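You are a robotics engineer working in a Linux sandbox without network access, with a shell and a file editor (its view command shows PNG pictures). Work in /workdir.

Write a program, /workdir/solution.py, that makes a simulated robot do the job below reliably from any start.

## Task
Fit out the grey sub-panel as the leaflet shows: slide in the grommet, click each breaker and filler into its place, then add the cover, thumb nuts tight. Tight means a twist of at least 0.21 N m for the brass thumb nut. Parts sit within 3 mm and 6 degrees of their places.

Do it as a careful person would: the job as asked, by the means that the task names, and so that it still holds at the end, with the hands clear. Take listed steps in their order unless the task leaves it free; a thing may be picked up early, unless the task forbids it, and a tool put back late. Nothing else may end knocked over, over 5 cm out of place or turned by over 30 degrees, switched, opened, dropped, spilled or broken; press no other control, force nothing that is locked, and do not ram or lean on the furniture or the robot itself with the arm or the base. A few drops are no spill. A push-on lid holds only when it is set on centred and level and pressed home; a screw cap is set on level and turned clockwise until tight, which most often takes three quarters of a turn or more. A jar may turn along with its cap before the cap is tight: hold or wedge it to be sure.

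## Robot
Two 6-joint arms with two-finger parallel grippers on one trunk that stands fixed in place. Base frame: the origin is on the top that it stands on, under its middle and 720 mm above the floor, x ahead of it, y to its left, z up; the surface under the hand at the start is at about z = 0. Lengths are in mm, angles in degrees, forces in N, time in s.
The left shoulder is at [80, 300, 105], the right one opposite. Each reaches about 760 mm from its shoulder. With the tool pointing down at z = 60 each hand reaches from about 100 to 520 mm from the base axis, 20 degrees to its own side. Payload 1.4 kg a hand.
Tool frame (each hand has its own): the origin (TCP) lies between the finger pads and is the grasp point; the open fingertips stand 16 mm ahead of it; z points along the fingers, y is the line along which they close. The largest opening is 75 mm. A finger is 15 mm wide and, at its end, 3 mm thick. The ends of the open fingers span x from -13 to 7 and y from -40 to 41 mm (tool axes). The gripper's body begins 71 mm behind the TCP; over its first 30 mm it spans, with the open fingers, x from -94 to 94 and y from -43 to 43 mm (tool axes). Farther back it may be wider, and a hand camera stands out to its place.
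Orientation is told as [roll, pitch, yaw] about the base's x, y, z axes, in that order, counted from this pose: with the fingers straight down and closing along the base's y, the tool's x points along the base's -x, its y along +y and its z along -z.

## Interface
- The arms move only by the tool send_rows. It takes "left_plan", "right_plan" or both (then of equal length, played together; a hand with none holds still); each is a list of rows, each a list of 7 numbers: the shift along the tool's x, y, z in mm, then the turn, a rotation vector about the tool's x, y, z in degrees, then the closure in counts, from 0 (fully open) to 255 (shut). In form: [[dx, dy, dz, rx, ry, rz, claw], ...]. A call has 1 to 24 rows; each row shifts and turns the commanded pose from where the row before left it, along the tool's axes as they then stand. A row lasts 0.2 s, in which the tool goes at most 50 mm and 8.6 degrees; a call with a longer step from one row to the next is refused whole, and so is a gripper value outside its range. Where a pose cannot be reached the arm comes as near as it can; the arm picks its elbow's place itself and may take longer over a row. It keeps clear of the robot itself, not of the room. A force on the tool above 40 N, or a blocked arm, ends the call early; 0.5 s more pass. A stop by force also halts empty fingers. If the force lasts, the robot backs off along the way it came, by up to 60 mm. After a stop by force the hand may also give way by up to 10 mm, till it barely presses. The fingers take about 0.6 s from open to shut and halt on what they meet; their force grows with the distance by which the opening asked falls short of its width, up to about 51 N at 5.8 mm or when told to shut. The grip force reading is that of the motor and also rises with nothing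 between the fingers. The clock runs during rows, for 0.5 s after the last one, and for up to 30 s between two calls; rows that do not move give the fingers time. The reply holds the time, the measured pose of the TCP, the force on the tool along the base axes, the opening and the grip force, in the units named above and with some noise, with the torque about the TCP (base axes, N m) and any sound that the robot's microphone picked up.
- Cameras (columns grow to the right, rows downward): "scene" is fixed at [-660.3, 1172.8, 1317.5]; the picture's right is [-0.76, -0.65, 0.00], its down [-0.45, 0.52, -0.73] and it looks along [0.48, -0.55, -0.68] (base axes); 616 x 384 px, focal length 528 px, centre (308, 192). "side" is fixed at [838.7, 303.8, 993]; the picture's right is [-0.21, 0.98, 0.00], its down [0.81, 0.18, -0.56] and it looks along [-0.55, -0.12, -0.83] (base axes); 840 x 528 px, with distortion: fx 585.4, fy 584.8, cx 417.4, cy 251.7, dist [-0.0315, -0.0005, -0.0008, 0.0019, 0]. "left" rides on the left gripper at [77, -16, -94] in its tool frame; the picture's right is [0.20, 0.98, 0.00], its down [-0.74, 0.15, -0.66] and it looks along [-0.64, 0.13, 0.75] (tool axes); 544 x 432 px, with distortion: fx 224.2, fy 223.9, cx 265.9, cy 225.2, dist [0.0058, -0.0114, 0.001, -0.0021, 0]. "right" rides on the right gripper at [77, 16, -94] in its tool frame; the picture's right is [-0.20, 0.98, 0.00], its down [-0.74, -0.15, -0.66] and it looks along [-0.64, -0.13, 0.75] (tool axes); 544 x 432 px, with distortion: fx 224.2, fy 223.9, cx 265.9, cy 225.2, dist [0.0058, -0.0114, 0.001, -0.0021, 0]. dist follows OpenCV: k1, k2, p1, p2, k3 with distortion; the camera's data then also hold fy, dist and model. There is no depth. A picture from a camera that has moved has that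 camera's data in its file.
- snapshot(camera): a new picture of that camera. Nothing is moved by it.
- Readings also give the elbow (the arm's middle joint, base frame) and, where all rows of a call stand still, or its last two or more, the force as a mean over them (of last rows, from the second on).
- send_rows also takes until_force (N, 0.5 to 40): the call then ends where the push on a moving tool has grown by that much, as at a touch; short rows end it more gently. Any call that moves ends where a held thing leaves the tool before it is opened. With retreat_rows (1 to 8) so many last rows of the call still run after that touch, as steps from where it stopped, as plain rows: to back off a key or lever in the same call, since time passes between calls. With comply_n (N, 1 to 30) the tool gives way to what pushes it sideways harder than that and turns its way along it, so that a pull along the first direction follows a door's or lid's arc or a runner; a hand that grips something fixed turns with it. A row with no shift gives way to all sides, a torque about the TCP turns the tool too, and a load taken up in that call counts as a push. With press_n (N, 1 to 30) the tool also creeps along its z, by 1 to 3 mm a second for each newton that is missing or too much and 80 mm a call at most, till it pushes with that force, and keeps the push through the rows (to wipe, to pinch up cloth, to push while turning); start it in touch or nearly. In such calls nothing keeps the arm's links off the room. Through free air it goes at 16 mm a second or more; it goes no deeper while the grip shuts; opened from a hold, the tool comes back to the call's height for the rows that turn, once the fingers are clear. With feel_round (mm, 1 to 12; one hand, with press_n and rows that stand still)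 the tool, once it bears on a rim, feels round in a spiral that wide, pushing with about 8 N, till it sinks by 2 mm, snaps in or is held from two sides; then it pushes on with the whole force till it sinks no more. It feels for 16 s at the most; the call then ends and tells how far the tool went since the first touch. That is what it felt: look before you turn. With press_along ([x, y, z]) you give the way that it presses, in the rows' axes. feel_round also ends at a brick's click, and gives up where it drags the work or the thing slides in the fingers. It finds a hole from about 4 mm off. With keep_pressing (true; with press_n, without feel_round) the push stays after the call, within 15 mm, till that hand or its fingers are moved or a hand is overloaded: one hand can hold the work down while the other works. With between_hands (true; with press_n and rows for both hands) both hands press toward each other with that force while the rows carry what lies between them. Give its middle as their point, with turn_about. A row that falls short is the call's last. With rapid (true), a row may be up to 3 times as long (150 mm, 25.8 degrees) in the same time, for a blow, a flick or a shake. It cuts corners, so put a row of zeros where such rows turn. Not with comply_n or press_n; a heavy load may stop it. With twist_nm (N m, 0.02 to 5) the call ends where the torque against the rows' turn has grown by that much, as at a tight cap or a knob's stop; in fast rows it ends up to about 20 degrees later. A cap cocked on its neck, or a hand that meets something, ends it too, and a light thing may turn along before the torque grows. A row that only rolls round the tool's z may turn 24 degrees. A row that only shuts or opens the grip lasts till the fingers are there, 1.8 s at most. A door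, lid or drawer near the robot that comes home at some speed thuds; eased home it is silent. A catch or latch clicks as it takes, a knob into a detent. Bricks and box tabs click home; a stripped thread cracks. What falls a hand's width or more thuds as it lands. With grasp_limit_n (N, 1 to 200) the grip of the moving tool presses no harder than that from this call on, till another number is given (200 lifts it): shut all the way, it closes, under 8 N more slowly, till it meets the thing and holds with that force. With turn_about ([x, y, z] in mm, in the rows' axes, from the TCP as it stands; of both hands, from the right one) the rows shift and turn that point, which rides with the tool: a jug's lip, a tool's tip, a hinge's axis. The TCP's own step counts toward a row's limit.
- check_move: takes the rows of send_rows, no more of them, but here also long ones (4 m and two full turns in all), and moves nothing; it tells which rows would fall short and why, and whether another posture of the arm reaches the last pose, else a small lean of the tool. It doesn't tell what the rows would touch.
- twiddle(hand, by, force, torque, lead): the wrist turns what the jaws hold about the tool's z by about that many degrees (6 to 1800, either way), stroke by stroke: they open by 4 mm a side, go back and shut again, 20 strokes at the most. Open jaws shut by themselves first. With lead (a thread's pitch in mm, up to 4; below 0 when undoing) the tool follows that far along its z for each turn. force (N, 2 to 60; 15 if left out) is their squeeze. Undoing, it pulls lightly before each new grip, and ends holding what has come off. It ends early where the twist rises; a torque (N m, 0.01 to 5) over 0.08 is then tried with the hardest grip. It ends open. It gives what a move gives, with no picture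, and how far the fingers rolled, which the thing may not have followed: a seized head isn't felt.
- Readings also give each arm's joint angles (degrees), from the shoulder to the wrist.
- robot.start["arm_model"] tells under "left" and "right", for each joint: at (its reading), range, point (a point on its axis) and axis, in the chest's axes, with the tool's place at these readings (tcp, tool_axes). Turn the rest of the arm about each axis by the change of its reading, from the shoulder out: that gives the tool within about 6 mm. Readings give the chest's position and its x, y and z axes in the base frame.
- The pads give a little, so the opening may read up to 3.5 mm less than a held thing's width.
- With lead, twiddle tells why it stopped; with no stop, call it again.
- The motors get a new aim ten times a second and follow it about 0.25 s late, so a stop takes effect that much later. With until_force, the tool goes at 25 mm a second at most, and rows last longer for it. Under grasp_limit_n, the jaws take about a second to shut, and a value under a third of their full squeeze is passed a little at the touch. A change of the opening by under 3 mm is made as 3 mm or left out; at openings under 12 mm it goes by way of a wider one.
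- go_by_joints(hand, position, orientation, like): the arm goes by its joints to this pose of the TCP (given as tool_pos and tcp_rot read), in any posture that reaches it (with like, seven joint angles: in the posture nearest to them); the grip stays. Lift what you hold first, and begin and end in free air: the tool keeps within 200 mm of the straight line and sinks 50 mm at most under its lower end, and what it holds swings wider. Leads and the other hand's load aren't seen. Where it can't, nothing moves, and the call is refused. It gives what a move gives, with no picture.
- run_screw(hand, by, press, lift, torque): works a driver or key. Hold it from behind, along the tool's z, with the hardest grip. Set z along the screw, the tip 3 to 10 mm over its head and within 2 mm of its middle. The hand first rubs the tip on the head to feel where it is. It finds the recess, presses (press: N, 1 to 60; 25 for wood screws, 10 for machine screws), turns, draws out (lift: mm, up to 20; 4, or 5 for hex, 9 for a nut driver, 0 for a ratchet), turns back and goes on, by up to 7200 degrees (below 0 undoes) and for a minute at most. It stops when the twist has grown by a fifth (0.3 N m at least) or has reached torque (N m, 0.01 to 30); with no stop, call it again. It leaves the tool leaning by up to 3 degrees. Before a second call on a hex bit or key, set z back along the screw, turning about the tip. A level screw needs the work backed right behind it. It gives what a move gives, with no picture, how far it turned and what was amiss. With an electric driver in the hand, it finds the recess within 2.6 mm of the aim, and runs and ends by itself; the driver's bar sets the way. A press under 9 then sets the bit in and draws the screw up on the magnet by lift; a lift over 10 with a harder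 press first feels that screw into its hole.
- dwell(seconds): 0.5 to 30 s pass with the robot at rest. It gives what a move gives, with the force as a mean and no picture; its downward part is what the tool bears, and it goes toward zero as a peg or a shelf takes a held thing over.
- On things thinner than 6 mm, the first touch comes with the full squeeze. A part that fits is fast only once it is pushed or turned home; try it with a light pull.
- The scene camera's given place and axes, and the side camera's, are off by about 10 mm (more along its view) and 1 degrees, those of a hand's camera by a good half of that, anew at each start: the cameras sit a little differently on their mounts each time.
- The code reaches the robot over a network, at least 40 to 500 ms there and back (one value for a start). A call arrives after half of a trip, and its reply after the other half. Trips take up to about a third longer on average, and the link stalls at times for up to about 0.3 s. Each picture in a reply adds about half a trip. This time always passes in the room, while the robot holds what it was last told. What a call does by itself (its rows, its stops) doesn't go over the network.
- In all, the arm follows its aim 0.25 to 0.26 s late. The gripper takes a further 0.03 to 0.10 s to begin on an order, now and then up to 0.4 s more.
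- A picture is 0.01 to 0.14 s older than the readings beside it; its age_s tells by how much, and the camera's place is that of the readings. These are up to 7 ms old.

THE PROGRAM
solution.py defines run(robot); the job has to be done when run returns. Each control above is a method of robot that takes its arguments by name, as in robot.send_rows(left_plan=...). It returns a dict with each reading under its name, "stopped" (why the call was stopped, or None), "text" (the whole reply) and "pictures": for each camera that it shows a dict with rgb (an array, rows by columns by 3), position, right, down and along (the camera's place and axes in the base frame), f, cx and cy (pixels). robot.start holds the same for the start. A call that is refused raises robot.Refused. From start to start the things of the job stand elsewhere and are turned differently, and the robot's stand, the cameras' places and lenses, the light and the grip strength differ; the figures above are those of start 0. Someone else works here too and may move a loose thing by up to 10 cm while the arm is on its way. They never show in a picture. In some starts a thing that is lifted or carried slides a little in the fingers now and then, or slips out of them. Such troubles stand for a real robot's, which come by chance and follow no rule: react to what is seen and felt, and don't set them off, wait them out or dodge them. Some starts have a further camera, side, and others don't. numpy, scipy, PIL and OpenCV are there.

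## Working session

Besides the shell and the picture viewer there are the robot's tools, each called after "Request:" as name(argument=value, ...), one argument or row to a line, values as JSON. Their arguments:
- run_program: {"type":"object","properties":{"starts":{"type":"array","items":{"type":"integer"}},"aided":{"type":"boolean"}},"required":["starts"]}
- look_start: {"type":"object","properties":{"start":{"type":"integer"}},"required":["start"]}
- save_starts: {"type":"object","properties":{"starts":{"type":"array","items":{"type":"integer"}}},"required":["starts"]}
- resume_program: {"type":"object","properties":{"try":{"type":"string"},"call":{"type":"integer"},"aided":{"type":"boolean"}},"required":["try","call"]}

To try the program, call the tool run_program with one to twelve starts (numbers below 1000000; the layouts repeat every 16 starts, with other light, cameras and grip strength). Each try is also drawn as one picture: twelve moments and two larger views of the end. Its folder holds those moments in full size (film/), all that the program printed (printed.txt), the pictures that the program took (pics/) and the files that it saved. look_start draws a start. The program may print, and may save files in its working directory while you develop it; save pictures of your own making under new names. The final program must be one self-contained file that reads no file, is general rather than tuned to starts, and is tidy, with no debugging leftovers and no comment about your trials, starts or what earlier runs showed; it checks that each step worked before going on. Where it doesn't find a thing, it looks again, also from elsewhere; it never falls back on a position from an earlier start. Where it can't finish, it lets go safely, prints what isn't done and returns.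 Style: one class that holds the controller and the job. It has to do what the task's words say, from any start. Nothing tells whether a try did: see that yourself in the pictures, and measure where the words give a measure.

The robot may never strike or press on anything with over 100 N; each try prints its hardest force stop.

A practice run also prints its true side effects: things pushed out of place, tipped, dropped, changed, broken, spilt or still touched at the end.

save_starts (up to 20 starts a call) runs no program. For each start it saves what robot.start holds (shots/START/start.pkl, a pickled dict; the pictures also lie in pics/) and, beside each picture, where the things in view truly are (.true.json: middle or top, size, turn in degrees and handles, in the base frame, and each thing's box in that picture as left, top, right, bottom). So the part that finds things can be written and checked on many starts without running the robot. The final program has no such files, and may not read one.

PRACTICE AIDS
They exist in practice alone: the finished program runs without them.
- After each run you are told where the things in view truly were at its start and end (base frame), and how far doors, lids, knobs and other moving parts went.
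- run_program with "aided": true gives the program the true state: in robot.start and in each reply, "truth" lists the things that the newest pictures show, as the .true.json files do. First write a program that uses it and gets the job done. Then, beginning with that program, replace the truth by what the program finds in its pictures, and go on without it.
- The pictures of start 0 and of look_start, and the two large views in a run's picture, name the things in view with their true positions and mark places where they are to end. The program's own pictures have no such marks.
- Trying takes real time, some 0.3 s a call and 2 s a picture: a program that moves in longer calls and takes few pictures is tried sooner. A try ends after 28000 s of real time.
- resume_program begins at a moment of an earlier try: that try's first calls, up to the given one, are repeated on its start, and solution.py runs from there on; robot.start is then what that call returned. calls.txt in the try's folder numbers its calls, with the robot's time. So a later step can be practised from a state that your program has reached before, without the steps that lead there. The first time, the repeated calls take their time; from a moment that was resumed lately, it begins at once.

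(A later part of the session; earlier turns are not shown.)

View /workdir/v/side0.png

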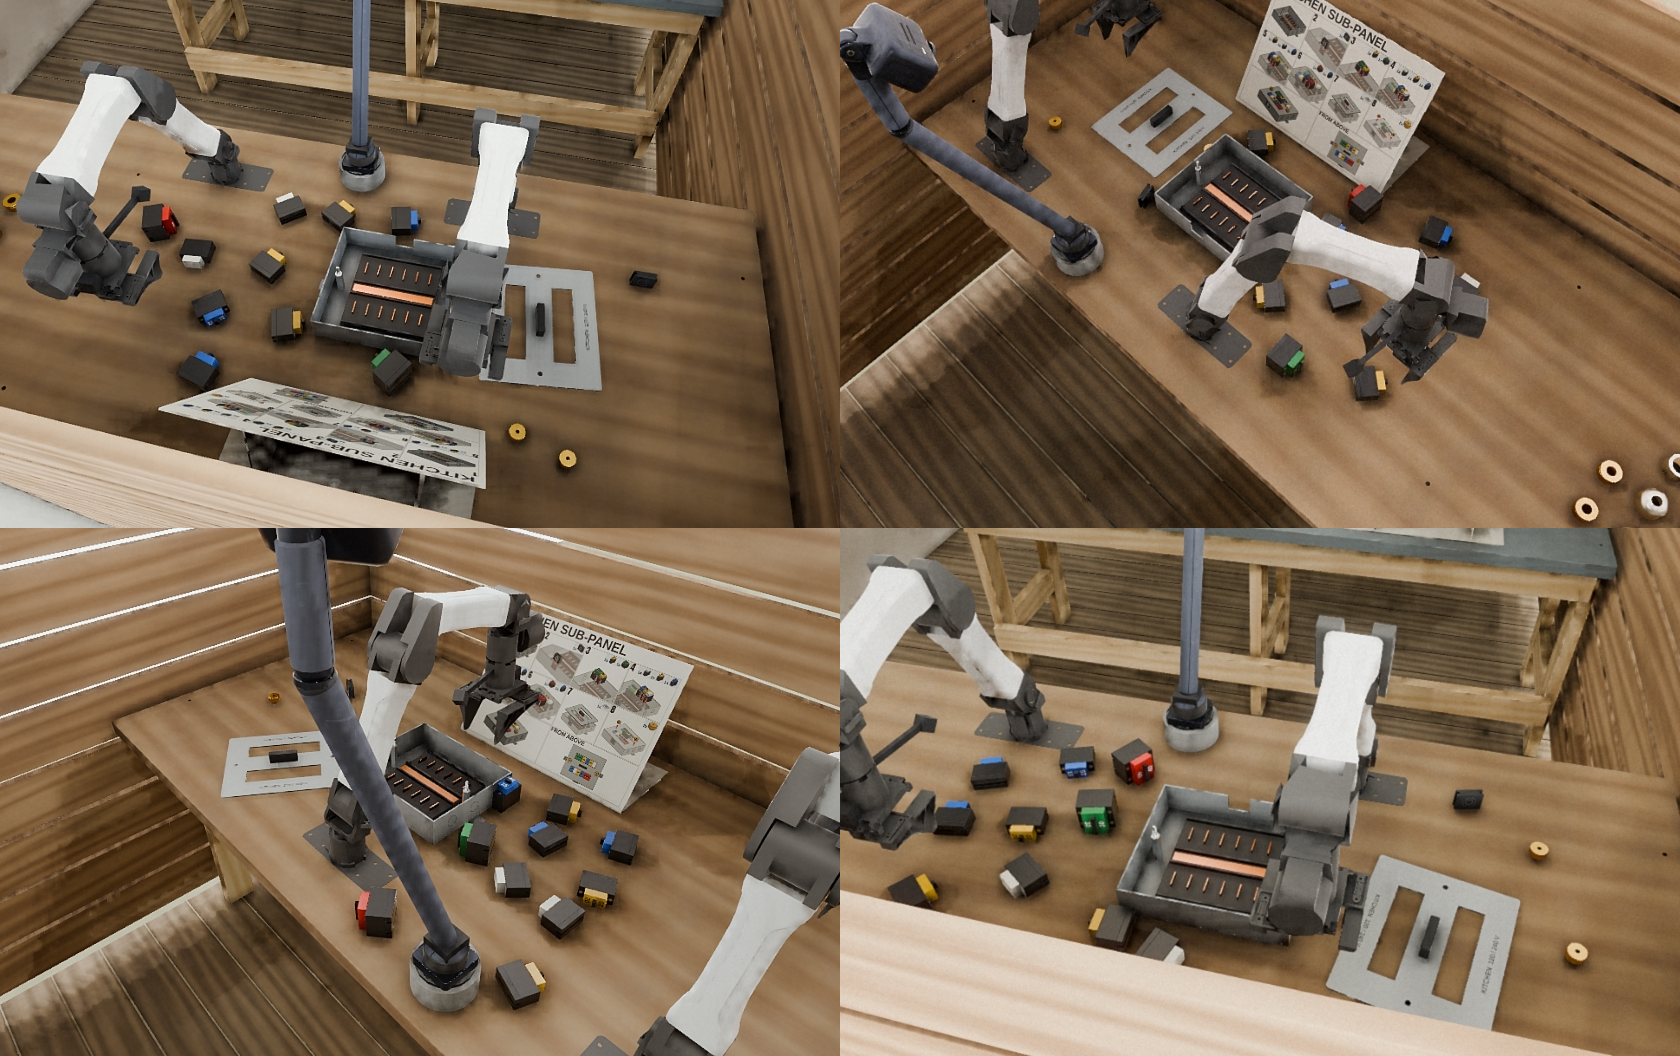

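View /workdir/v/scene0.png

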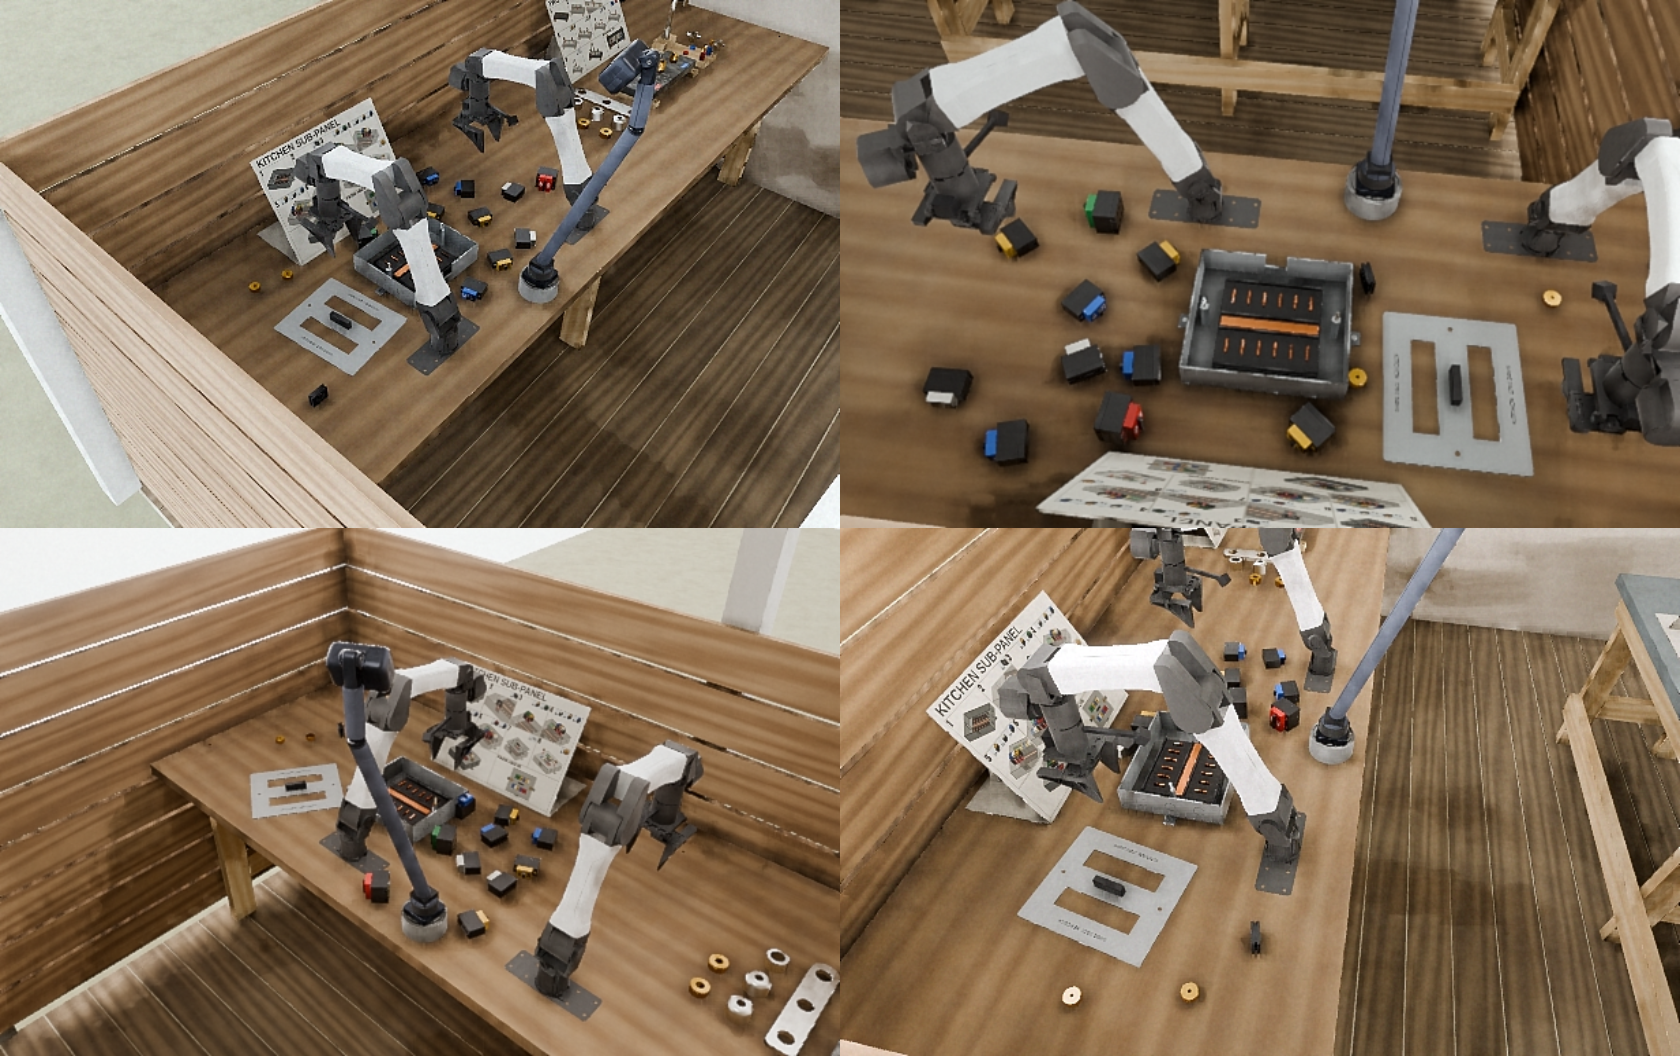

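```bash
cd /workdir; cat > truth.py <<'E'
import json,pickle
def truth(i):
    T={}
    for c in ['scene','side','left','right']:
        try:
          for t in json.load(open(f'shots/{i}/pics/000_{c}.true.json'))['things']:
            T[(t['name'],tuple(t['centre']))]=t
        except FileNotFoundError: pass
    return [t for k,t in sorted(T.items())]
E
python3 -c "
from truth import *
for i in range(9,16):
    print('==',i,'; '.join('%s %d,%d y%d t%d'%(''.join(w[:2] for w in t['name'].split()),t['centre'][0],t['centre'][1],t['yaw'],t['tilt']) for t in truth(i)))
"
python3 -c "
import cv2,numpy as np
a=cv2.imread('shots/1/pics/000_side.png')[0:220,390:620]
b=cv2.imread('shots/2/pics/000_side.png')[70:290,470:700]
cv2.imwrite('v/a.png',cv2.resize(np.hstack([a,b]),None,fx=3.5,fy=3.5,interpolation=cv2.INTER_CUBIC))
"
```

```text
== 9 blcagr 62,67 y104 t0; blsibr 100,-497 y-113 t90; blsibr 341,-435 y-13 t90; blsibr 365,-545 y88 t90; brthnu 239,288 y55 t0; brthnu 507,9 y-165 t0; grdobr 434,-438 y66 t90; grpaco 293,64 y-12 t0; redobr 298,-652 y62 t90; whblfi 228,-558 y-101 t90; whblfi 535,-615 y-115 t90; yesibr 67,-640 y-81 t90; yesibr 143,-279 y-175 t0; yesibr 388,-634 y-16 t90
== 10 blcagr 111,674 y-161 t0; blsibr 155,-17 y-30 t90; blsibr 462,355 y-157 t90; blsibr 516,51 y-166 t90; brthnu 99,556 y116 t0; brthnu 270,821 y-59 t0; grdobr 360,105 y168 t90; grpaco 317,635 y167 t0; hado 330,-605 y-90 t0; le 619,340 y-90 t0; redobr 108,144 y-127 t90; whblfi 287,-131 y5 t90; whblfi 456,222 y-44 t90; yesibr 271,127 y-105 t90; yesibr 353,-38 y11 t90; yesibr 468,-47 y-123 t90
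== 11 blcagr 420,264 y162 t0; blsibr 153,-460 y-152 t90; blsibr 264,-681 y93 t90; blsibr 528,-559 y-4 t90; brthnu 147,299 y-153 t0; brthnu 294,277 y64 t0; grdobr 473,-394 y-52 t90; grpaco 285,58 y-157 t0; redobr 392,-588 y-88 t0; whblfi 303,-546 y-126 t90; whblfi 358,-671 y-141 t90; yesibr 94,-589 y-154 t90; yesibr 323,-769 y-14 t90; yesibr 446,-494 y177 t90
== 12 blcagr 305,291 y-27 t0; blsibr 139,-623 y-24 t90; blsibr 298,-481 y175 t90; blsibr 461,-303 y20 t90; brthnu 294,376 y-40 t0; brthnu 487,341 y-35 t0; grdobr 508,-537 y-59 t90; grpaco 314,120 y6 t0; le 619,-160 y-90 t0; redobr 421,-437 y-144 t90; whblfi 254,-376 y-81 t90; whblfi 296,-569 y-178 t90; yesibr 128,-117 y128 t90; yesibr 149,-210 y81 t90; yesibr 171,-493 y-23 t90
== 13 blcagr 319,695 y154 t0; blsibr 238,-362 y-155 t90; blsibr 461,-60 y-121 t90; blsibr 466,107 y-2 t90; brthnu 385,284 y-85 t0; brthnu 406,591 y-64 t0; grdobr 105,99 y-110 t90; grpaco 310,425 y0 t0; le 620,136 y-90 t0; redobr 462,-198 y-45 t90; whblfi 352,-67 y2 t90; whblfi 374,-301 y-68 t90; yesibr 66,-146 y23 t90; yesibr 171,-93 y-127 t90; yesibr 340,-197 y162 t90
== 14 blcagr 503,632 y-11 t0; blsibr 133,-89 y-145 t90; blsibr 141,53 y31 t90; blsibr 430,-305 y-165 t90; brthnu 340,624 y-61 t0; brthnu 563,502 y156 t0; grdobr 471,-51 y-10 t90; grpaco 274,449 y-170 t0; le 621,142 y-90 t0; redobr 283,-190 y123 t90; whblfi 211,-337 y126 t90; whblfi 380,-183 y92 t90; yesibr 355,-71 y89 t90; yesibr 455,78 y-67 t90; yesibr 470,-157 y-173 t90
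== 15 blcagr 110,515 y114 t0; blsibr 189,-374 y-177 t90; blsibr 334,-282 y-147 t90; blsibr 506,-141 y139 t90; brthnu 53,508 y-83 t0; brthnu 267,667 y-94 t0; grdobr 307,-175 y-179 t90; grpaco 457,546 y-1 t0; le 622,150 y-90 t0; redobr 303,-74 y-143 t90; whblfi 46,-112 y148 t90; whblfi 75,103 y-130 t90; yesibr 227,-278 y33 t90; yesibr 409,-108 y18 t90; yesibr 450,25 y-111 t90
```

View /workdir/v/a.png

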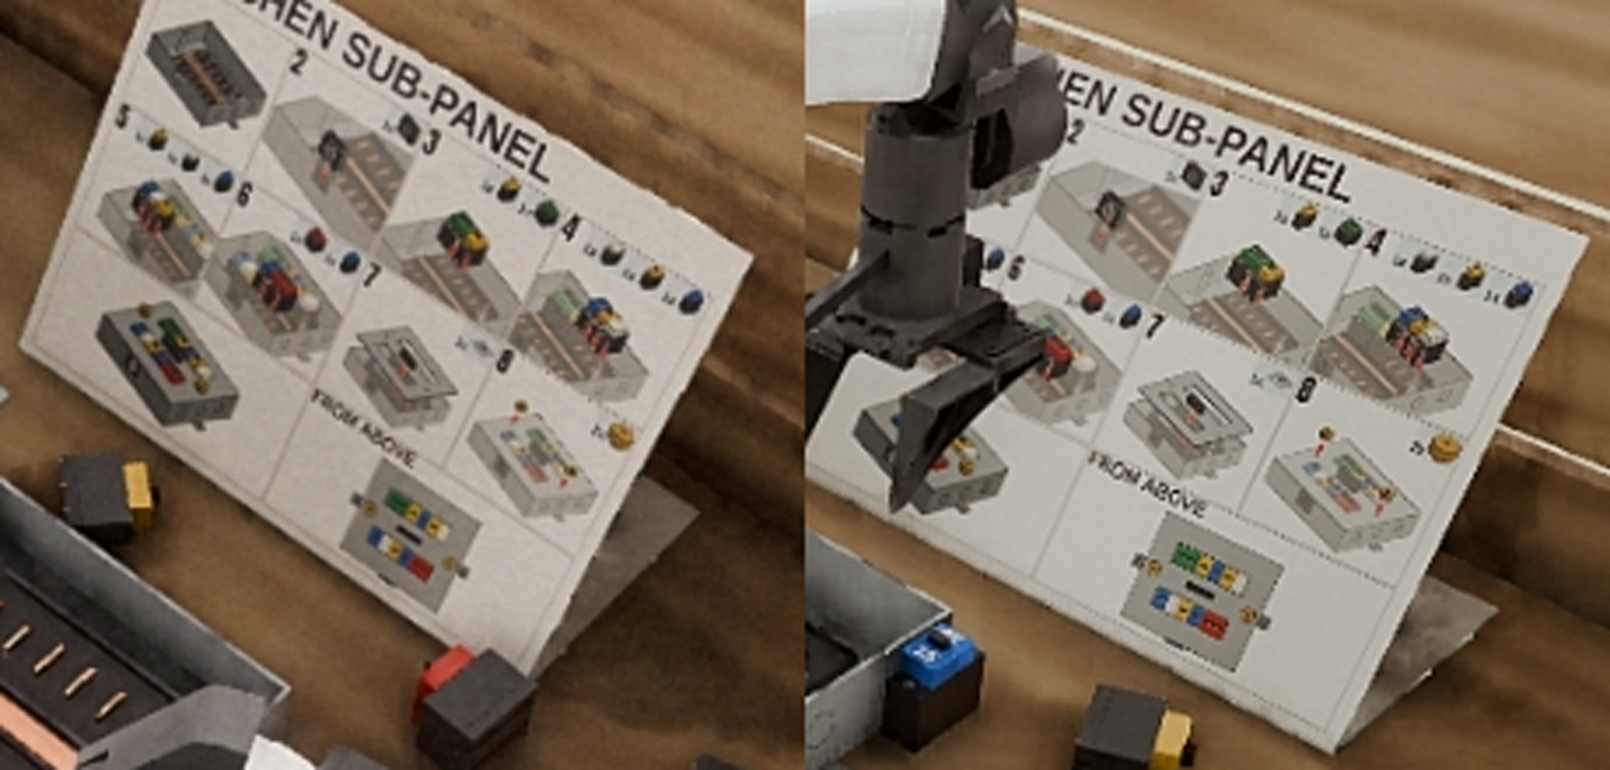

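View /workdir/v/side1.png

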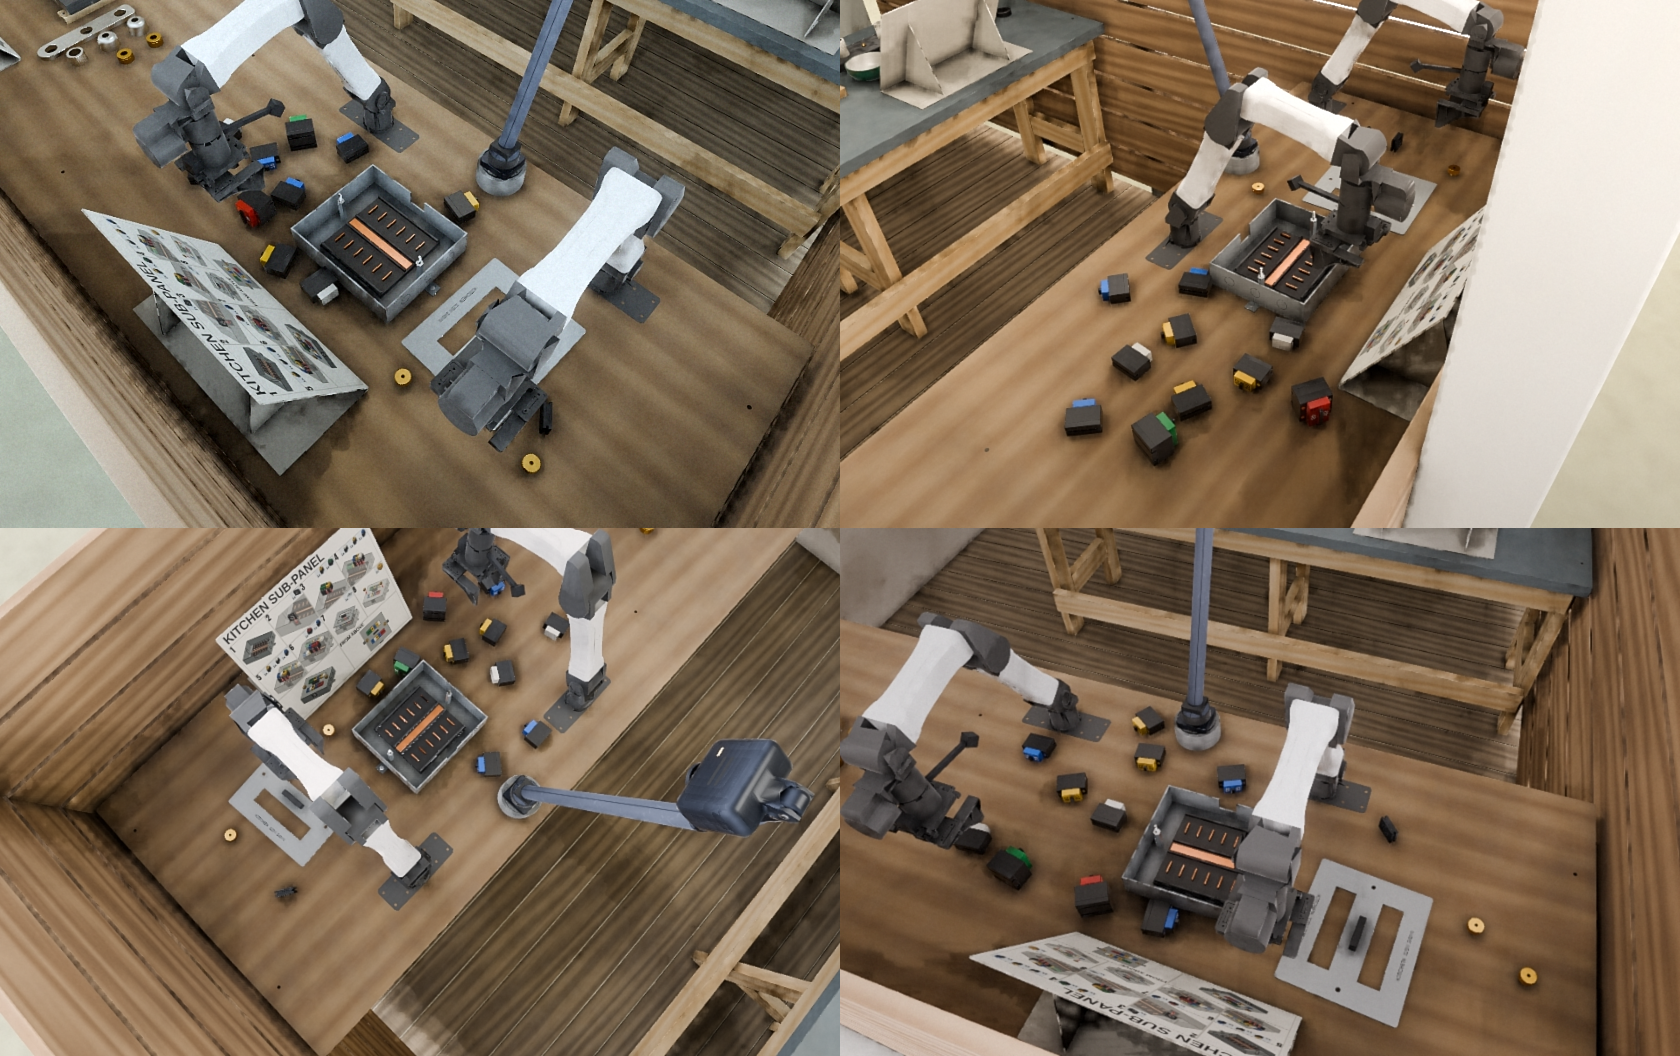

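Request:
look_start(
  start=1,
)

```text
time_s: 0.0
left_tool_pos: [394.9, 297.5, 114.3]
left_tcp_rot: [-0.1, 1.8, 0.1]
left_contact_force: [0.6, 0.4, 0.2]
left_moment: [-0.01, 0.0, -0.02]
left_grip_width: 75.0
left_grasp_force: 0.0
left_joint angles: [0.3, 25.7, 0.0, 75.7, 80.4, 89.9, 0.4]
left_elbow: [195.0, 299.0, 343.0]
right_tool_pos: [186.9, -627.7, 120.3]
right_tcp_rot: [-0.8, 0.3, -0.1]
right_contact_force: [-0.2, -0.2, 0.4]
right_moment: [-0.04, -0.03, 0.0]
right_grip_width: 75.0
right_grasp_force: 0.1
right_joint angles: [-62.2, 21.2, 0.0, 80.4, 77.8, 90.6, -62.1]
right_elbow: [114.1, -402.0, 351.1]
chest position: [-0.0, 0.0, 105.0]
chest axes: [[1.0, 0.0, 0.0], [0.0, 1.0, 0.0], [0.0, 0.0, 1.0]]
pictures: runs/002_start1/pics/000_scene.png, runs/002_start1/pics/000_right.png, runs/002_start1/pics/000_left.png, runs/002_start1/pics/000_side.png
```

View /workdir/runs/002_start1/pics/000_scene.png

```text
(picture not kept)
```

View /workdir/v/side2.png

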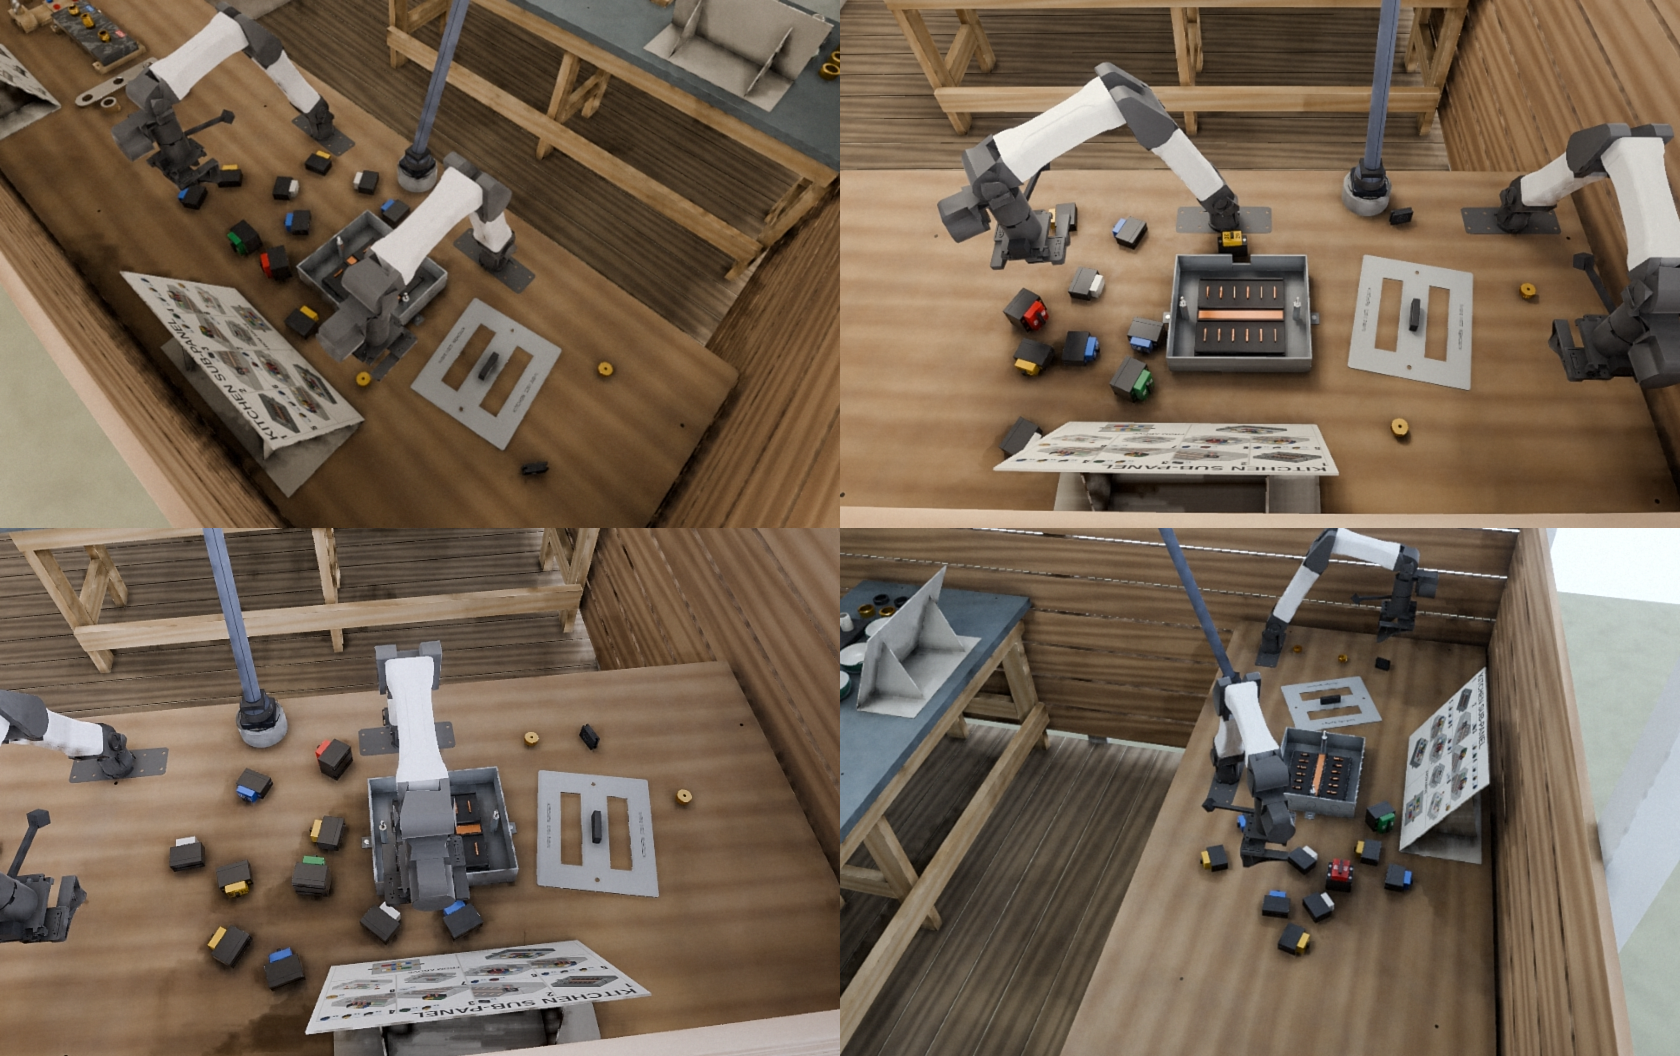

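View /workdir/v/side3.png

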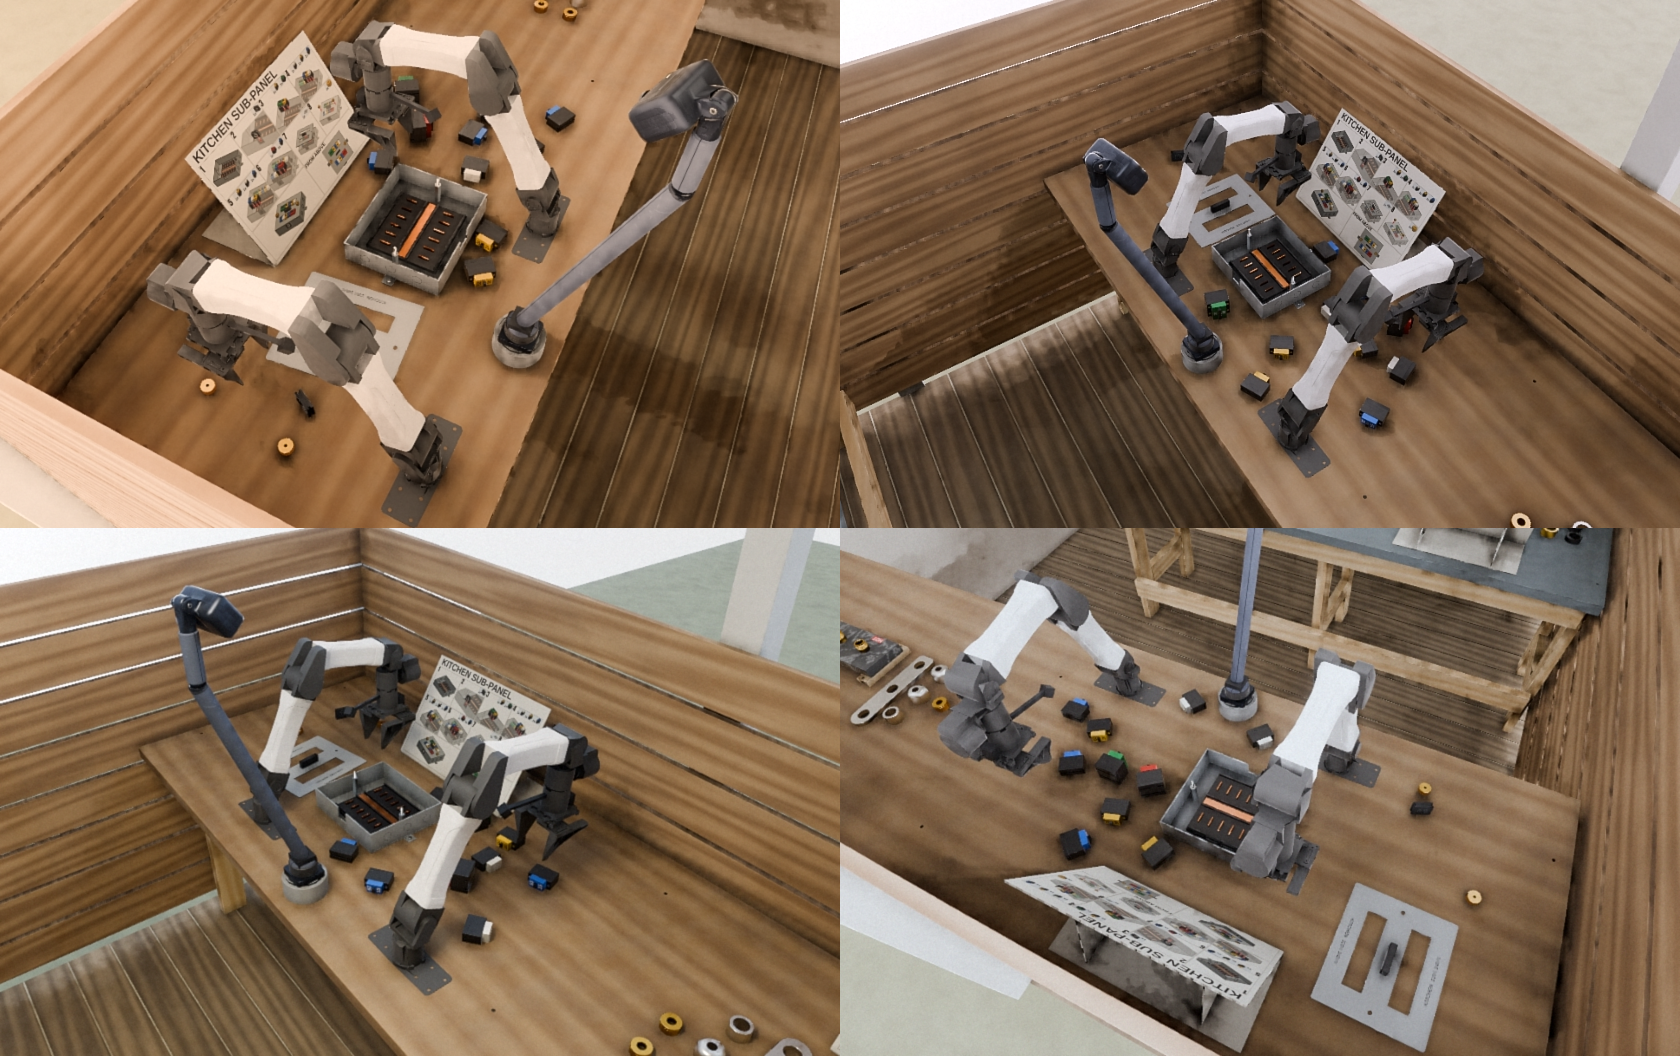

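```bash
cd /workdir; cat > kin.py <<'E'
import numpy as np, pickle
from scipy.spatial.transform import Rotation as Rot
R0=np.diag([-1.,1,-1])
def rpy2R(a): return Rot.from_euler('xyz',a,degrees=True).as_matrix()@R0
def R2rpy(R): return Rot.from_matrix(R@R0).as_euler('xyz',degrees=True)
def fk(m,q):
    R=np.eye(3);t=np.zeros(3)
    for i in range(7):
        if i==2: continue
        a=np.array(m['axis'][i]);a=a/np.linalg.norm(a);p=np.array(m['point'][i])
        Ri=Rot.from_rotvec(a*np.radians(q[i]-m['at'][i])).as_matrix()
        t=t+R@(p-Ri@p);R=R@Ri
    return R@np.array(m['tcp'])+t+[0,0,105], R@np.array(m['tool_axes']).T, R,t
E
python3 -c "
from kin import *
np.set_printoptions(precision=2,suppress=True)
for s in [0,1,5]:
  d=pickle.load(open(f'shots/{s}/start.pkl','rb'))
  for h in ['left','right']:
    m=d['arm_model'][h]
    q0=[0,0,0,90,90,90,0]
    p,R,_,_=fk(m,q0);print(s,h,p,R2rpy(R))
    for i in [0,1,3,4,5,6]:
        q=list(q0[:i])+list(m['at'][i:])
        _,_,R,t=fk(m,q); print('   ',i,R@m['point'][i]+t,R@m['axis'][i])
    if s==0: print({k:(v['f'],v['cx'],v['cy'],v.get('dist')) for k,v in d['pictures'].items()})
for s in range(16):
  d=pickle.load(open(f'shots/{s}/start.pkl','rb'))
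  for h in ['left','right']:
    v=d['pictures'][h];R=rpy2R(d[h+'_tcp_rot'])
    if s<5: print(s,h,v['f'],v['cx'],v['cy'],v['dist'],v['rgb'].shape,R.T@(v['position']-d[h+'_tool_pos']),R.T@v['right'],R.T@v['along'])
  print(s,d['right_tool_pos'],d['left_tool_pos'],[(k,v['rgb'].shape,v['f']) for k,v in d['pictures'].items()])
"
```

```text
0 left [280.98 300.03 188.71] [-0.    0.01 -0.  ]
    0 [ 60.  300.  -40.9] [ 0.  0. -1.]
    1 [ 80.   300.02  -0.  ] [-0.  1.  0.]
    3 [ 80.01 299.97 264.07] [-0.  1.  0.]
    4 [324.96 300.02 324.06] [-0.  1.  0.]
    5 [364.48 300.03 250.05] [ 1.  0. -0.]
    6 [324.97 300.01 214.71] [ 0. -0.  1.]
{'scene': (527.5, 308.0, 192.0, None), 'right': (224.2, 265.9, 225.2, array([ 0.01, -0.01,  0.  , -0.  ,  0.  ])), 'left': (224.2, 265.9, 225.2, array([ 0.01, -0.01,  0.  , -0.  ,  0.  ])), 'side': (585.4, 417.4, 251.7, array([-0.03, -0.  , -0.  ,  0.  ,  0.  ]))}
0 right [ 281.03 -300.03  188.69] [ 0. -0.  0.]
    0 [  60.  -300.   -40.9] [0. 0. 1.]
    1 [  80.   -300.02    0.  ] [0. 1. 0.]
    3 [  79.96 -300.01  264.04] [ 0.  1. -0.]
    4 [ 324.96 -300.    324.04] [ 0.  1. -0.]
    5 [ 364.5  -300.03  250.05] [-1.  0. -0.]
    6 [ 324.99 -299.97  214.7 ] [ 0.  0. -1.]
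{'scene': (527.5, 308.0, 192.0, None), 'right': (224.2, 265.9, 225.2, array([ 0.01, -0.01,  0.  , -0.  ,  0.  ])), 'left': (224.2, 265.9, 225.2, array([ 0.01, -0.01,  0.  , -0.  ,  0.  ])), 'side': (585.4, 417.4, 251.7, array([-0.03, -0.  , -0.  ,  0.  ,  0.  ]))}
1 left [280.94 300.04 188.76] [ 0. -0.  0.]
    0 [ 60.  300.  -40.9] [ 0.  0. -1.]
    1 [ 80.   300.02  -0.  ] [-0.  1.  0.]
    3 [ 79.96 299.97 264.06] [-0.  1.  0.]
    4 [324.94 300.02 324.  ] [-0.  1.  0.]
    5 [364.44 300.03 250.03] [1. 0. 0.]
    6 [324.95 299.97 214.75] [-0. -0.  1.]
1 right [ 281.   -299.93  188.67] [ 0. -0.  0.]
    0 [  60.  -300.   -40.9] [0. 0. 1.]
    1 [  80.04 -299.94   -0.  ] [-0.  1.  0.]
    3 [  80.04 -299.99  263.98] [-0.  1.  0.]
    4 [ 324.98 -299.92  324.02] [-0.  1.  0.]
    5 [ 364.52 -299.98  250.06] [-1. -0. -0.]
    6 [ 325.   -299.96  214.72] [ 0.  0. -1.]
5 left [280.99 299.99 188.71] [0. 0. 0.]
    0 [ 60.  300.  -40.9] [ 0.  0. -1.]
    1 [ 80.   299.94  -0.  ] [-0.  1.  0.]
    3 [ 79.97 300.01 264.07] [-0.  1. -0.]
    4 [324.96 300.03 324.03] [-0.  1.  0.]
    5 [364.48 299.99 249.98] [ 1.  0. -0.]
    6 [324.94 299.97 214.7 ] [ 0. -0.  1.]
5 right [ 281.   -299.98  188.76] [-0.  0.  0.]
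    0 [  60.  -300.   -40.9] [0. 0. 1.]
    1 [  80.   -300.02    0.  ] [0. 1. 0.]
    3 [  79.98 -299.93  264.04] [0. 1. 0.]
    4 [ 325.02 -299.97  324.  ] [0. 1. 0.]
    5 [ 364.42 -300.    250.09] [-1.  0.  0.]
    6 [ 325.01 -300.01  214.76] [-0. -0. -1.]
0 left 224.2 265.9 225.2 [ 0.01 -0.01  0.   -0.    0.  ] (432, 544, 3) [ 77.75 -17.09 -92.81] [ 0.2   0.98 -0.  ] [-0.64  0.13  0.76]
0 right 224.2 265.9 225.2 [ 0.01 -0.01  0.   -0.    0.  ] (432, 544, 3) [ 77.27  15.93 -93.65] [-0.2   0.98 -0.  ] [-0.64 -0.13  0.76]
0 [398.2, -297.3, 120.5] [395.8, 297.3, 113.6] [('scene', (384, 616, 3), 527.5), ('right', (432, 544, 3), 224.2), ('left', (432, 544, 3), 224.2), ('side', (528, 840, 3), 585.4)]
1 left 224.2 265.9 225.2 [ 0.01 -0.01  0.   -0.    0.  ] (432, 544, 3) [ 78.2  -15.73 -93.26] [ 0.2   0.98 -0.  ] [-0.64  0.13  0.75]
1 right 224.2 265.9 225.2 [ 0.01 -0.01  0.   -0.    0.  ] (432, 544, 3) [ 77.52  15.66 -93.92] [-0.2   0.98 -0.  ] [-0.64 -0.13  0.75]
1 [186.9, -627.7, 120.3] [394.9, 297.5, 114.3] [('scene', (384, 616, 3), 509.9), ('right', (432, 544, 3), 224.2), ('left', (432, 544, 3), 224.2), ('side', (528, 840, 3), 718.7)]
2 left 224.2 265.9 225.2 [ 0.01 -0.01  0.   -0.    0.  ] (432, 544, 3) [ 76.49 -15.72 -92.6 ] [0.2  0.98 0.  ] [-0.64  0.13  0.75]
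2 right 224.2 265.9 225.2 [ 0.01 -0.01  0.   -0.    0.  ] (432, 544, 3) [ 77.51  16.43 -93.58] [-0.2   0.98 -0.  ] [-0.64 -0.13  0.76]
2 [397.7, -297.1, 126.0] [397.1, 297.1, 119.4] [('scene', (384, 616, 3), 527.5), ('right', (432, 544, 3), 224.2), ('left', (432, 544, 3), 224.2), ('side', (528, 840, 3), 602.6)]
3 left 224.2 265.9 225.2 [ 0.01 -0.01  0.   -0.    0.  ] (432, 544, 3) [ 76.47 -15.73 -93.16] [0.2  0.98 0.  ] [-0.64  0.13  0.75]
3 right 224.2 265.9 225.2 [ 0.01 -0.01  0.   -0.    0.  ] (432, 544, 3) [ 77.88  16.03 -93.74] [-0.2   0.98  0.  ] [-0.64 -0.13  0.75]
3 [397.4, -297.3, 121.2] [397.8, 297.3, 114.1] [('scene', (384, 616, 3), 400.1), ('right', (432, 544, 3), 224.2), ('left', (432, 544, 3), 224.2), ('side', (528, 840, 3), 712.2)]
4 left 224.2 265.9 225.2 [ 0.01 -0.01  0.   -0.    0.  ] (432, 544, 3) [ 78.46 -15.53 -93.12] [0.2  0.98 0.  ] [-0.64  0.13  0.75]
4 right 224.2 265.9 225.2 [ 0.01 -0.01  0.   -0.    0.  ] (432, 544, 3) [ 77.71  16.03 -93.38] [-0.2   0.98  0.  ] [-0.64 -0.13  0.75]
4 [397.2, -297.3, 121.5] [398.8, 297.3, 118.5] [('scene', (384, 616, 3), 527.5), ('right', (432, 544, 3), 224.2), ('left', (432, 544, 3), 224.2), ('side', (528, 840, 3), 564.6)]
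5 [397.5, -296.8, 121.2] [397.0, 296.6, 114.1] [('scene', (384, 616, 3), 527.5), ('right', (432, 544, 3), 224.2), ('left', (432, 544, 3), 224.2), ('side', (528, 840, 3), 713.6)]
6 [395.6, -297.0, 123.0] [397.7, 296.6, 115.7] [('scene', (384, 616, 3), 468.0), ('right', (432, 544, 3), 224.2), ('left', (432, 544, 3), 224.2), ('side', (528, 840, 3), 466.9)]
7 [398.1, -297.3, 119.7] [396.0, 297.0, 113.0] [('scene', (384, 616, 3), 527.5), ('right', (432, 544, 3), 224.2), ('left', (432, 544, 3), 224.2), ('side', (528, 840, 3), 603.6)]
8 [396.6, -297.9, 124.2] [399.0, 297.1, 121.3] [('scene', (384, 616, 3), 527.5), ('right', (432, 544, 3), 224.2), ('left', (432, 544, 3), 224.2), ('side', (528, 840, 3), 520.9)]
9 [186.9, -628.3, 119.8] [397.0, 296.9, 111.3] [('scene', (384, 616, 3), 358.4), ('right', (432, 544, 3), 224.2), ('left', (432, 544, 3), 224.2), ('side', (528, 840, 3), 619.4)]
10 [398.3, -296.8, 120.0] [396.5, 297.1, 113.6] [('scene', (384, 616, 3), 527.5), ('right', (432, 544, 3), 224.2), ('left', (432, 544, 3), 224.2), ('side', (528, 840, 3), 607.5)]
11 [187.0, -627.4, 119.9] [397.6, 296.8, 113.6] [('scene', (384, 616, 3), 354.6), ('right', (432, 544, 3), 224.2), ('left', (432, 544, 3), 224.2), ('side', (528, 840, 3), 718.7)]
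12 [398.1, -297.0, 121.0] [396.5, 297.2, 114.0] [('scene', (384, 616, 3), 403.5), ('right', (432, 544, 3), 224.2), ('left', (432, 544, 3), 224.2), ('side', (528, 840, 3), 718.7)]
13 [397.8, -296.9, 123.2] [398.0, 296.5, 116.5] [('scene', (384, 616, 3), 465.9), ('right', (432, 544, 3), 224.2), ('left', (432, 544, 3), 224.2), ('side', (528, 840, 3), 718.7)]
14 [397.8, -296.6, 119.5] [397.4, 296.7, 112.8] [('scene', (384, 616, 3), 433.7), ('right', (432, 544, 3), 224.2), ('left', (432, 544, 3), 224.2), ('side', (528, 840, 3), 718.7)]
15 [399.0, -297.2, 127.6] [398.6, 299.3, 129.5] [('scene', (384, 616, 3), 458.6), ('right', (432, 544, 3), 224.2), ('left', (432, 544, 3), 224.2), ('side', (528, 840, 3), 495.9)]
```

```bash
cd /workdir; cat > base0.py <<'E'
import numpy as np, pickle, time, cv2
from scipy.spatial.transform import Rotation as Rot
np.set_printoptions(precision=1,suppress=True,linewidth=200)
R0=np.diag([-1.,1,-1])
def rpy2R(a): return Rot.from_euler('xyz',a,degrees=True).as_matrix()@R0
def R2rpy(R): return Rot.from_matrix(R@R0).as_euler('xyz',degrees=True)
def rv(v): return Rot.from_rotvec(np.radians(v)).as_matrix()
def lg(R): return np.degrees(Rot.from_matrix(R).as_rotvec())
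LO=np.array([-148,-88,2,-88,2,-118.]);HI=np.array([173,118,175,88,178,118.])
def ik(h,p,R):
    s=1 if h=='right' else -1
    W=np.array(p,float)-R@[44,0,166.3]-[60,-300*s,105]
    q1=np.arctan2(W[1],W[0])
    th,a,b=Rot.from_matrix(rv([0,0,-np.degrees(q1)])@R@R0).as_euler('YXZ')
    r=np.hypot(W[0],W[1])-20+74*np.sin(th); z=W[2]+74*np.cos(th)
    L1,L2=264,np.hypot(245,60);D=np.hypot(r,z)
    c=(L1*L1+L2*L2-D*D)/(2*L1*L2)
    if abs(c)>1: return None
    q2=np.arctan2(r,z)-np.arccos((L1*L1+D*D-L2*L2)/(2*L1*D))
    q4=np.pi-np.arccos(c)+np.arctan2(60,245)
    return np.degrees([s*q1,q2,q4,th-q2-q4+np.pi,np.pi/2-s*a,-s*b])
def ok(h,p,R):
    q=ik(h,p,R); return q is not None and (q>LO).all() and (q<HI).all()
class X:
    def __init__(s,robot):
        s.r=robot;s.last=robot.start;s.log=[];s.claw={'left':0,'right':0};s.n=0
    def pose(s,h): return np.array(s.last[h+'_tool_pos'],float),rpy2R(s.last[h+'_tcp_rot'])
    def rec(s,r,tag):
        s.last=r
        return r
    def rows(s,h,rows,**k):
        t=time.time();r=s.r.send_rows(**{h+'_plan':[[float(x) for x in a] for a in rows]},**k);s.last=r
        print('  t=%.1f real %.1f'%(r['time_s'],time.time()-t),h,r[h+'_tool_pos'],r[h+'_tcp_rot'],'F',r[h+'_contact_force'],'w',r[h+'_grip_width'],'pics',list(r.get('pictures',{})),r['stopped'] or '')
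        return r
    def goto(s,h,p,R,step=30,astep=6,**k):
        p0,Ra=s.pose(h);p=np.array(p,float);w=lg(Ra.T@R)
        n=int(max(1,np.ceil(np.linalg.norm(p-p0)/step),np.ceil(np.linalg.norm(w)/astep)))
        rows=[]
        for i in range(n):
            Ri=Ra@rv(w*i/n)
            rows.append([*(Ri.T@(p-p0)/n),*(w/n),s.claw[h]])
        print('goto',h,p,R2rpy(R),'ik',ik(h,p,R))
        for i in range(0,n,24): r=s.rows(h,rows[i:i+24],**k)
        return r
    def snap(s,c,tag):
        t=time.time();r=s.r.snapshot(camera=c)
        d={k:v for k,v in r.items()}
        pickle.dump(d,open('%03d_%s.pkl'%(s.n,tag),'wb'));s.n+=1
        print('snap',tag,'%.1f'%(time.time()-t),list(r.keys()) if s.n==1 else '')
        return r
E
cat > e1.py <<'E'
def run(robot):
    x=X(robot)
    print(robot.start.get('truth'))
    r=x.rows('right',[[0,0,0,0,0,0,0]]);print(r['text'])
    for i in range(3): x.rows('right',[[0,0,0,0,0,0,0]])
    for i in range(6): x.rows('right',[[1,0,0,0,0,0,0]])
    for i in range(6): x.rows('right',[[0,0,-1,0,0,0,0]])
    for i in range(6): x.rows('right',[[0,1,0,0,0,0,0]])
    r=x.snap('right','a');print(r['text'])
    x.goto('right',[330,-250,160],rpy2R([0,-10,0]))
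    x.goto('right',[330,-85,150],rpy2R([0,0,0]))
    x.snap('right','b')
    x.goto('right',[330,-85,180],rpy2R([0,-20,0]))
    x.snap('right','c')
    x.goto('right',[440,-85,190],rpy2R([0,-25,0]))
    x.snap('right','d')
    x.goto('right',[460,-185,150],rpy2R([0,-15,0]))
    x.snap('right','e')
    x.goto('right',[460,-150,90],rpy2R([0,-20,0]))
    x.snap('right','f')
    x.goto('right',[400,-150,170],rpy2R([0,-10,0]))
    x.goto('right',[250,-200,150],rpy2R([0,10,30]))
    x.snap('right','g')
    x.snap('side','h')
E
cat base0.py e1.py > solution.py
python3 -c "
from base0 import *
print(ik('left',[395.8, 297.3, 113.6],rpy2R([-0.2, 1.6, 0.1])),ik('right',[186.9, -627.7, 120.3],rpy2R([-0.8, 0.3, -0.1])))
for pitch in [20,0,-10,-20,-30,-45]:
  print('pitch',pitch)
  for z in [20,60,100,130,160,200,250]:
    rs=[r for r in range(0,800,5) if ok('right',[60+r,-300,z],rpy2R([0,pitch,0]))]
    print('   z',z,(min(rs),max(rs)) if rs else None,end='')
  print()
"
```

```text
[ 0.3 25.7 75.9 80.  89.8  0.4] [-62.2  21.1  80.6  77.7  90.6 -62.1]
pitch 20
   z 20 (0, 350)   z 60 (0, 315)   z 100 (45, 250)   z 130 None   z 160 None   z 200 None   z 250 None
pitch 0
   z 20 (0, 465)   z 60 (5, 440)   z 100 (35, 410)   z 130 (70, 375)   z 160 (125, 320)   z 200 None   z 250 None
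pitch -10
   z 20 (0, 505)   z 60 (15, 490)   z 100 (35, 470)   z 130 (60, 445)   z 160 (90, 415)   z 200 (160, 345)   z 250 None
pitch -20
   z 20 (20, 550)   z 60 (20, 535)   z 100 (35, 520)   z 130 (50, 500)   z 160 (70, 480)   z 200 (110, 440)   z 250 (205, 350)
pitch -30
   z 20 (55, 595)   z 60 (50, 580)   z 100 (50, 565)   z 130 (50, 550)   z 160 (55, 530)   z 200 (80, 500)   z 250 (130, 450)
pitch -45
   z 20 (125, 660)   z 60 (105, 650)   z 100 (90, 635)   z 130 (90, 620)   z 160 (90, 605)   z 200 (90, 580)   z 250 (90, 540)
```

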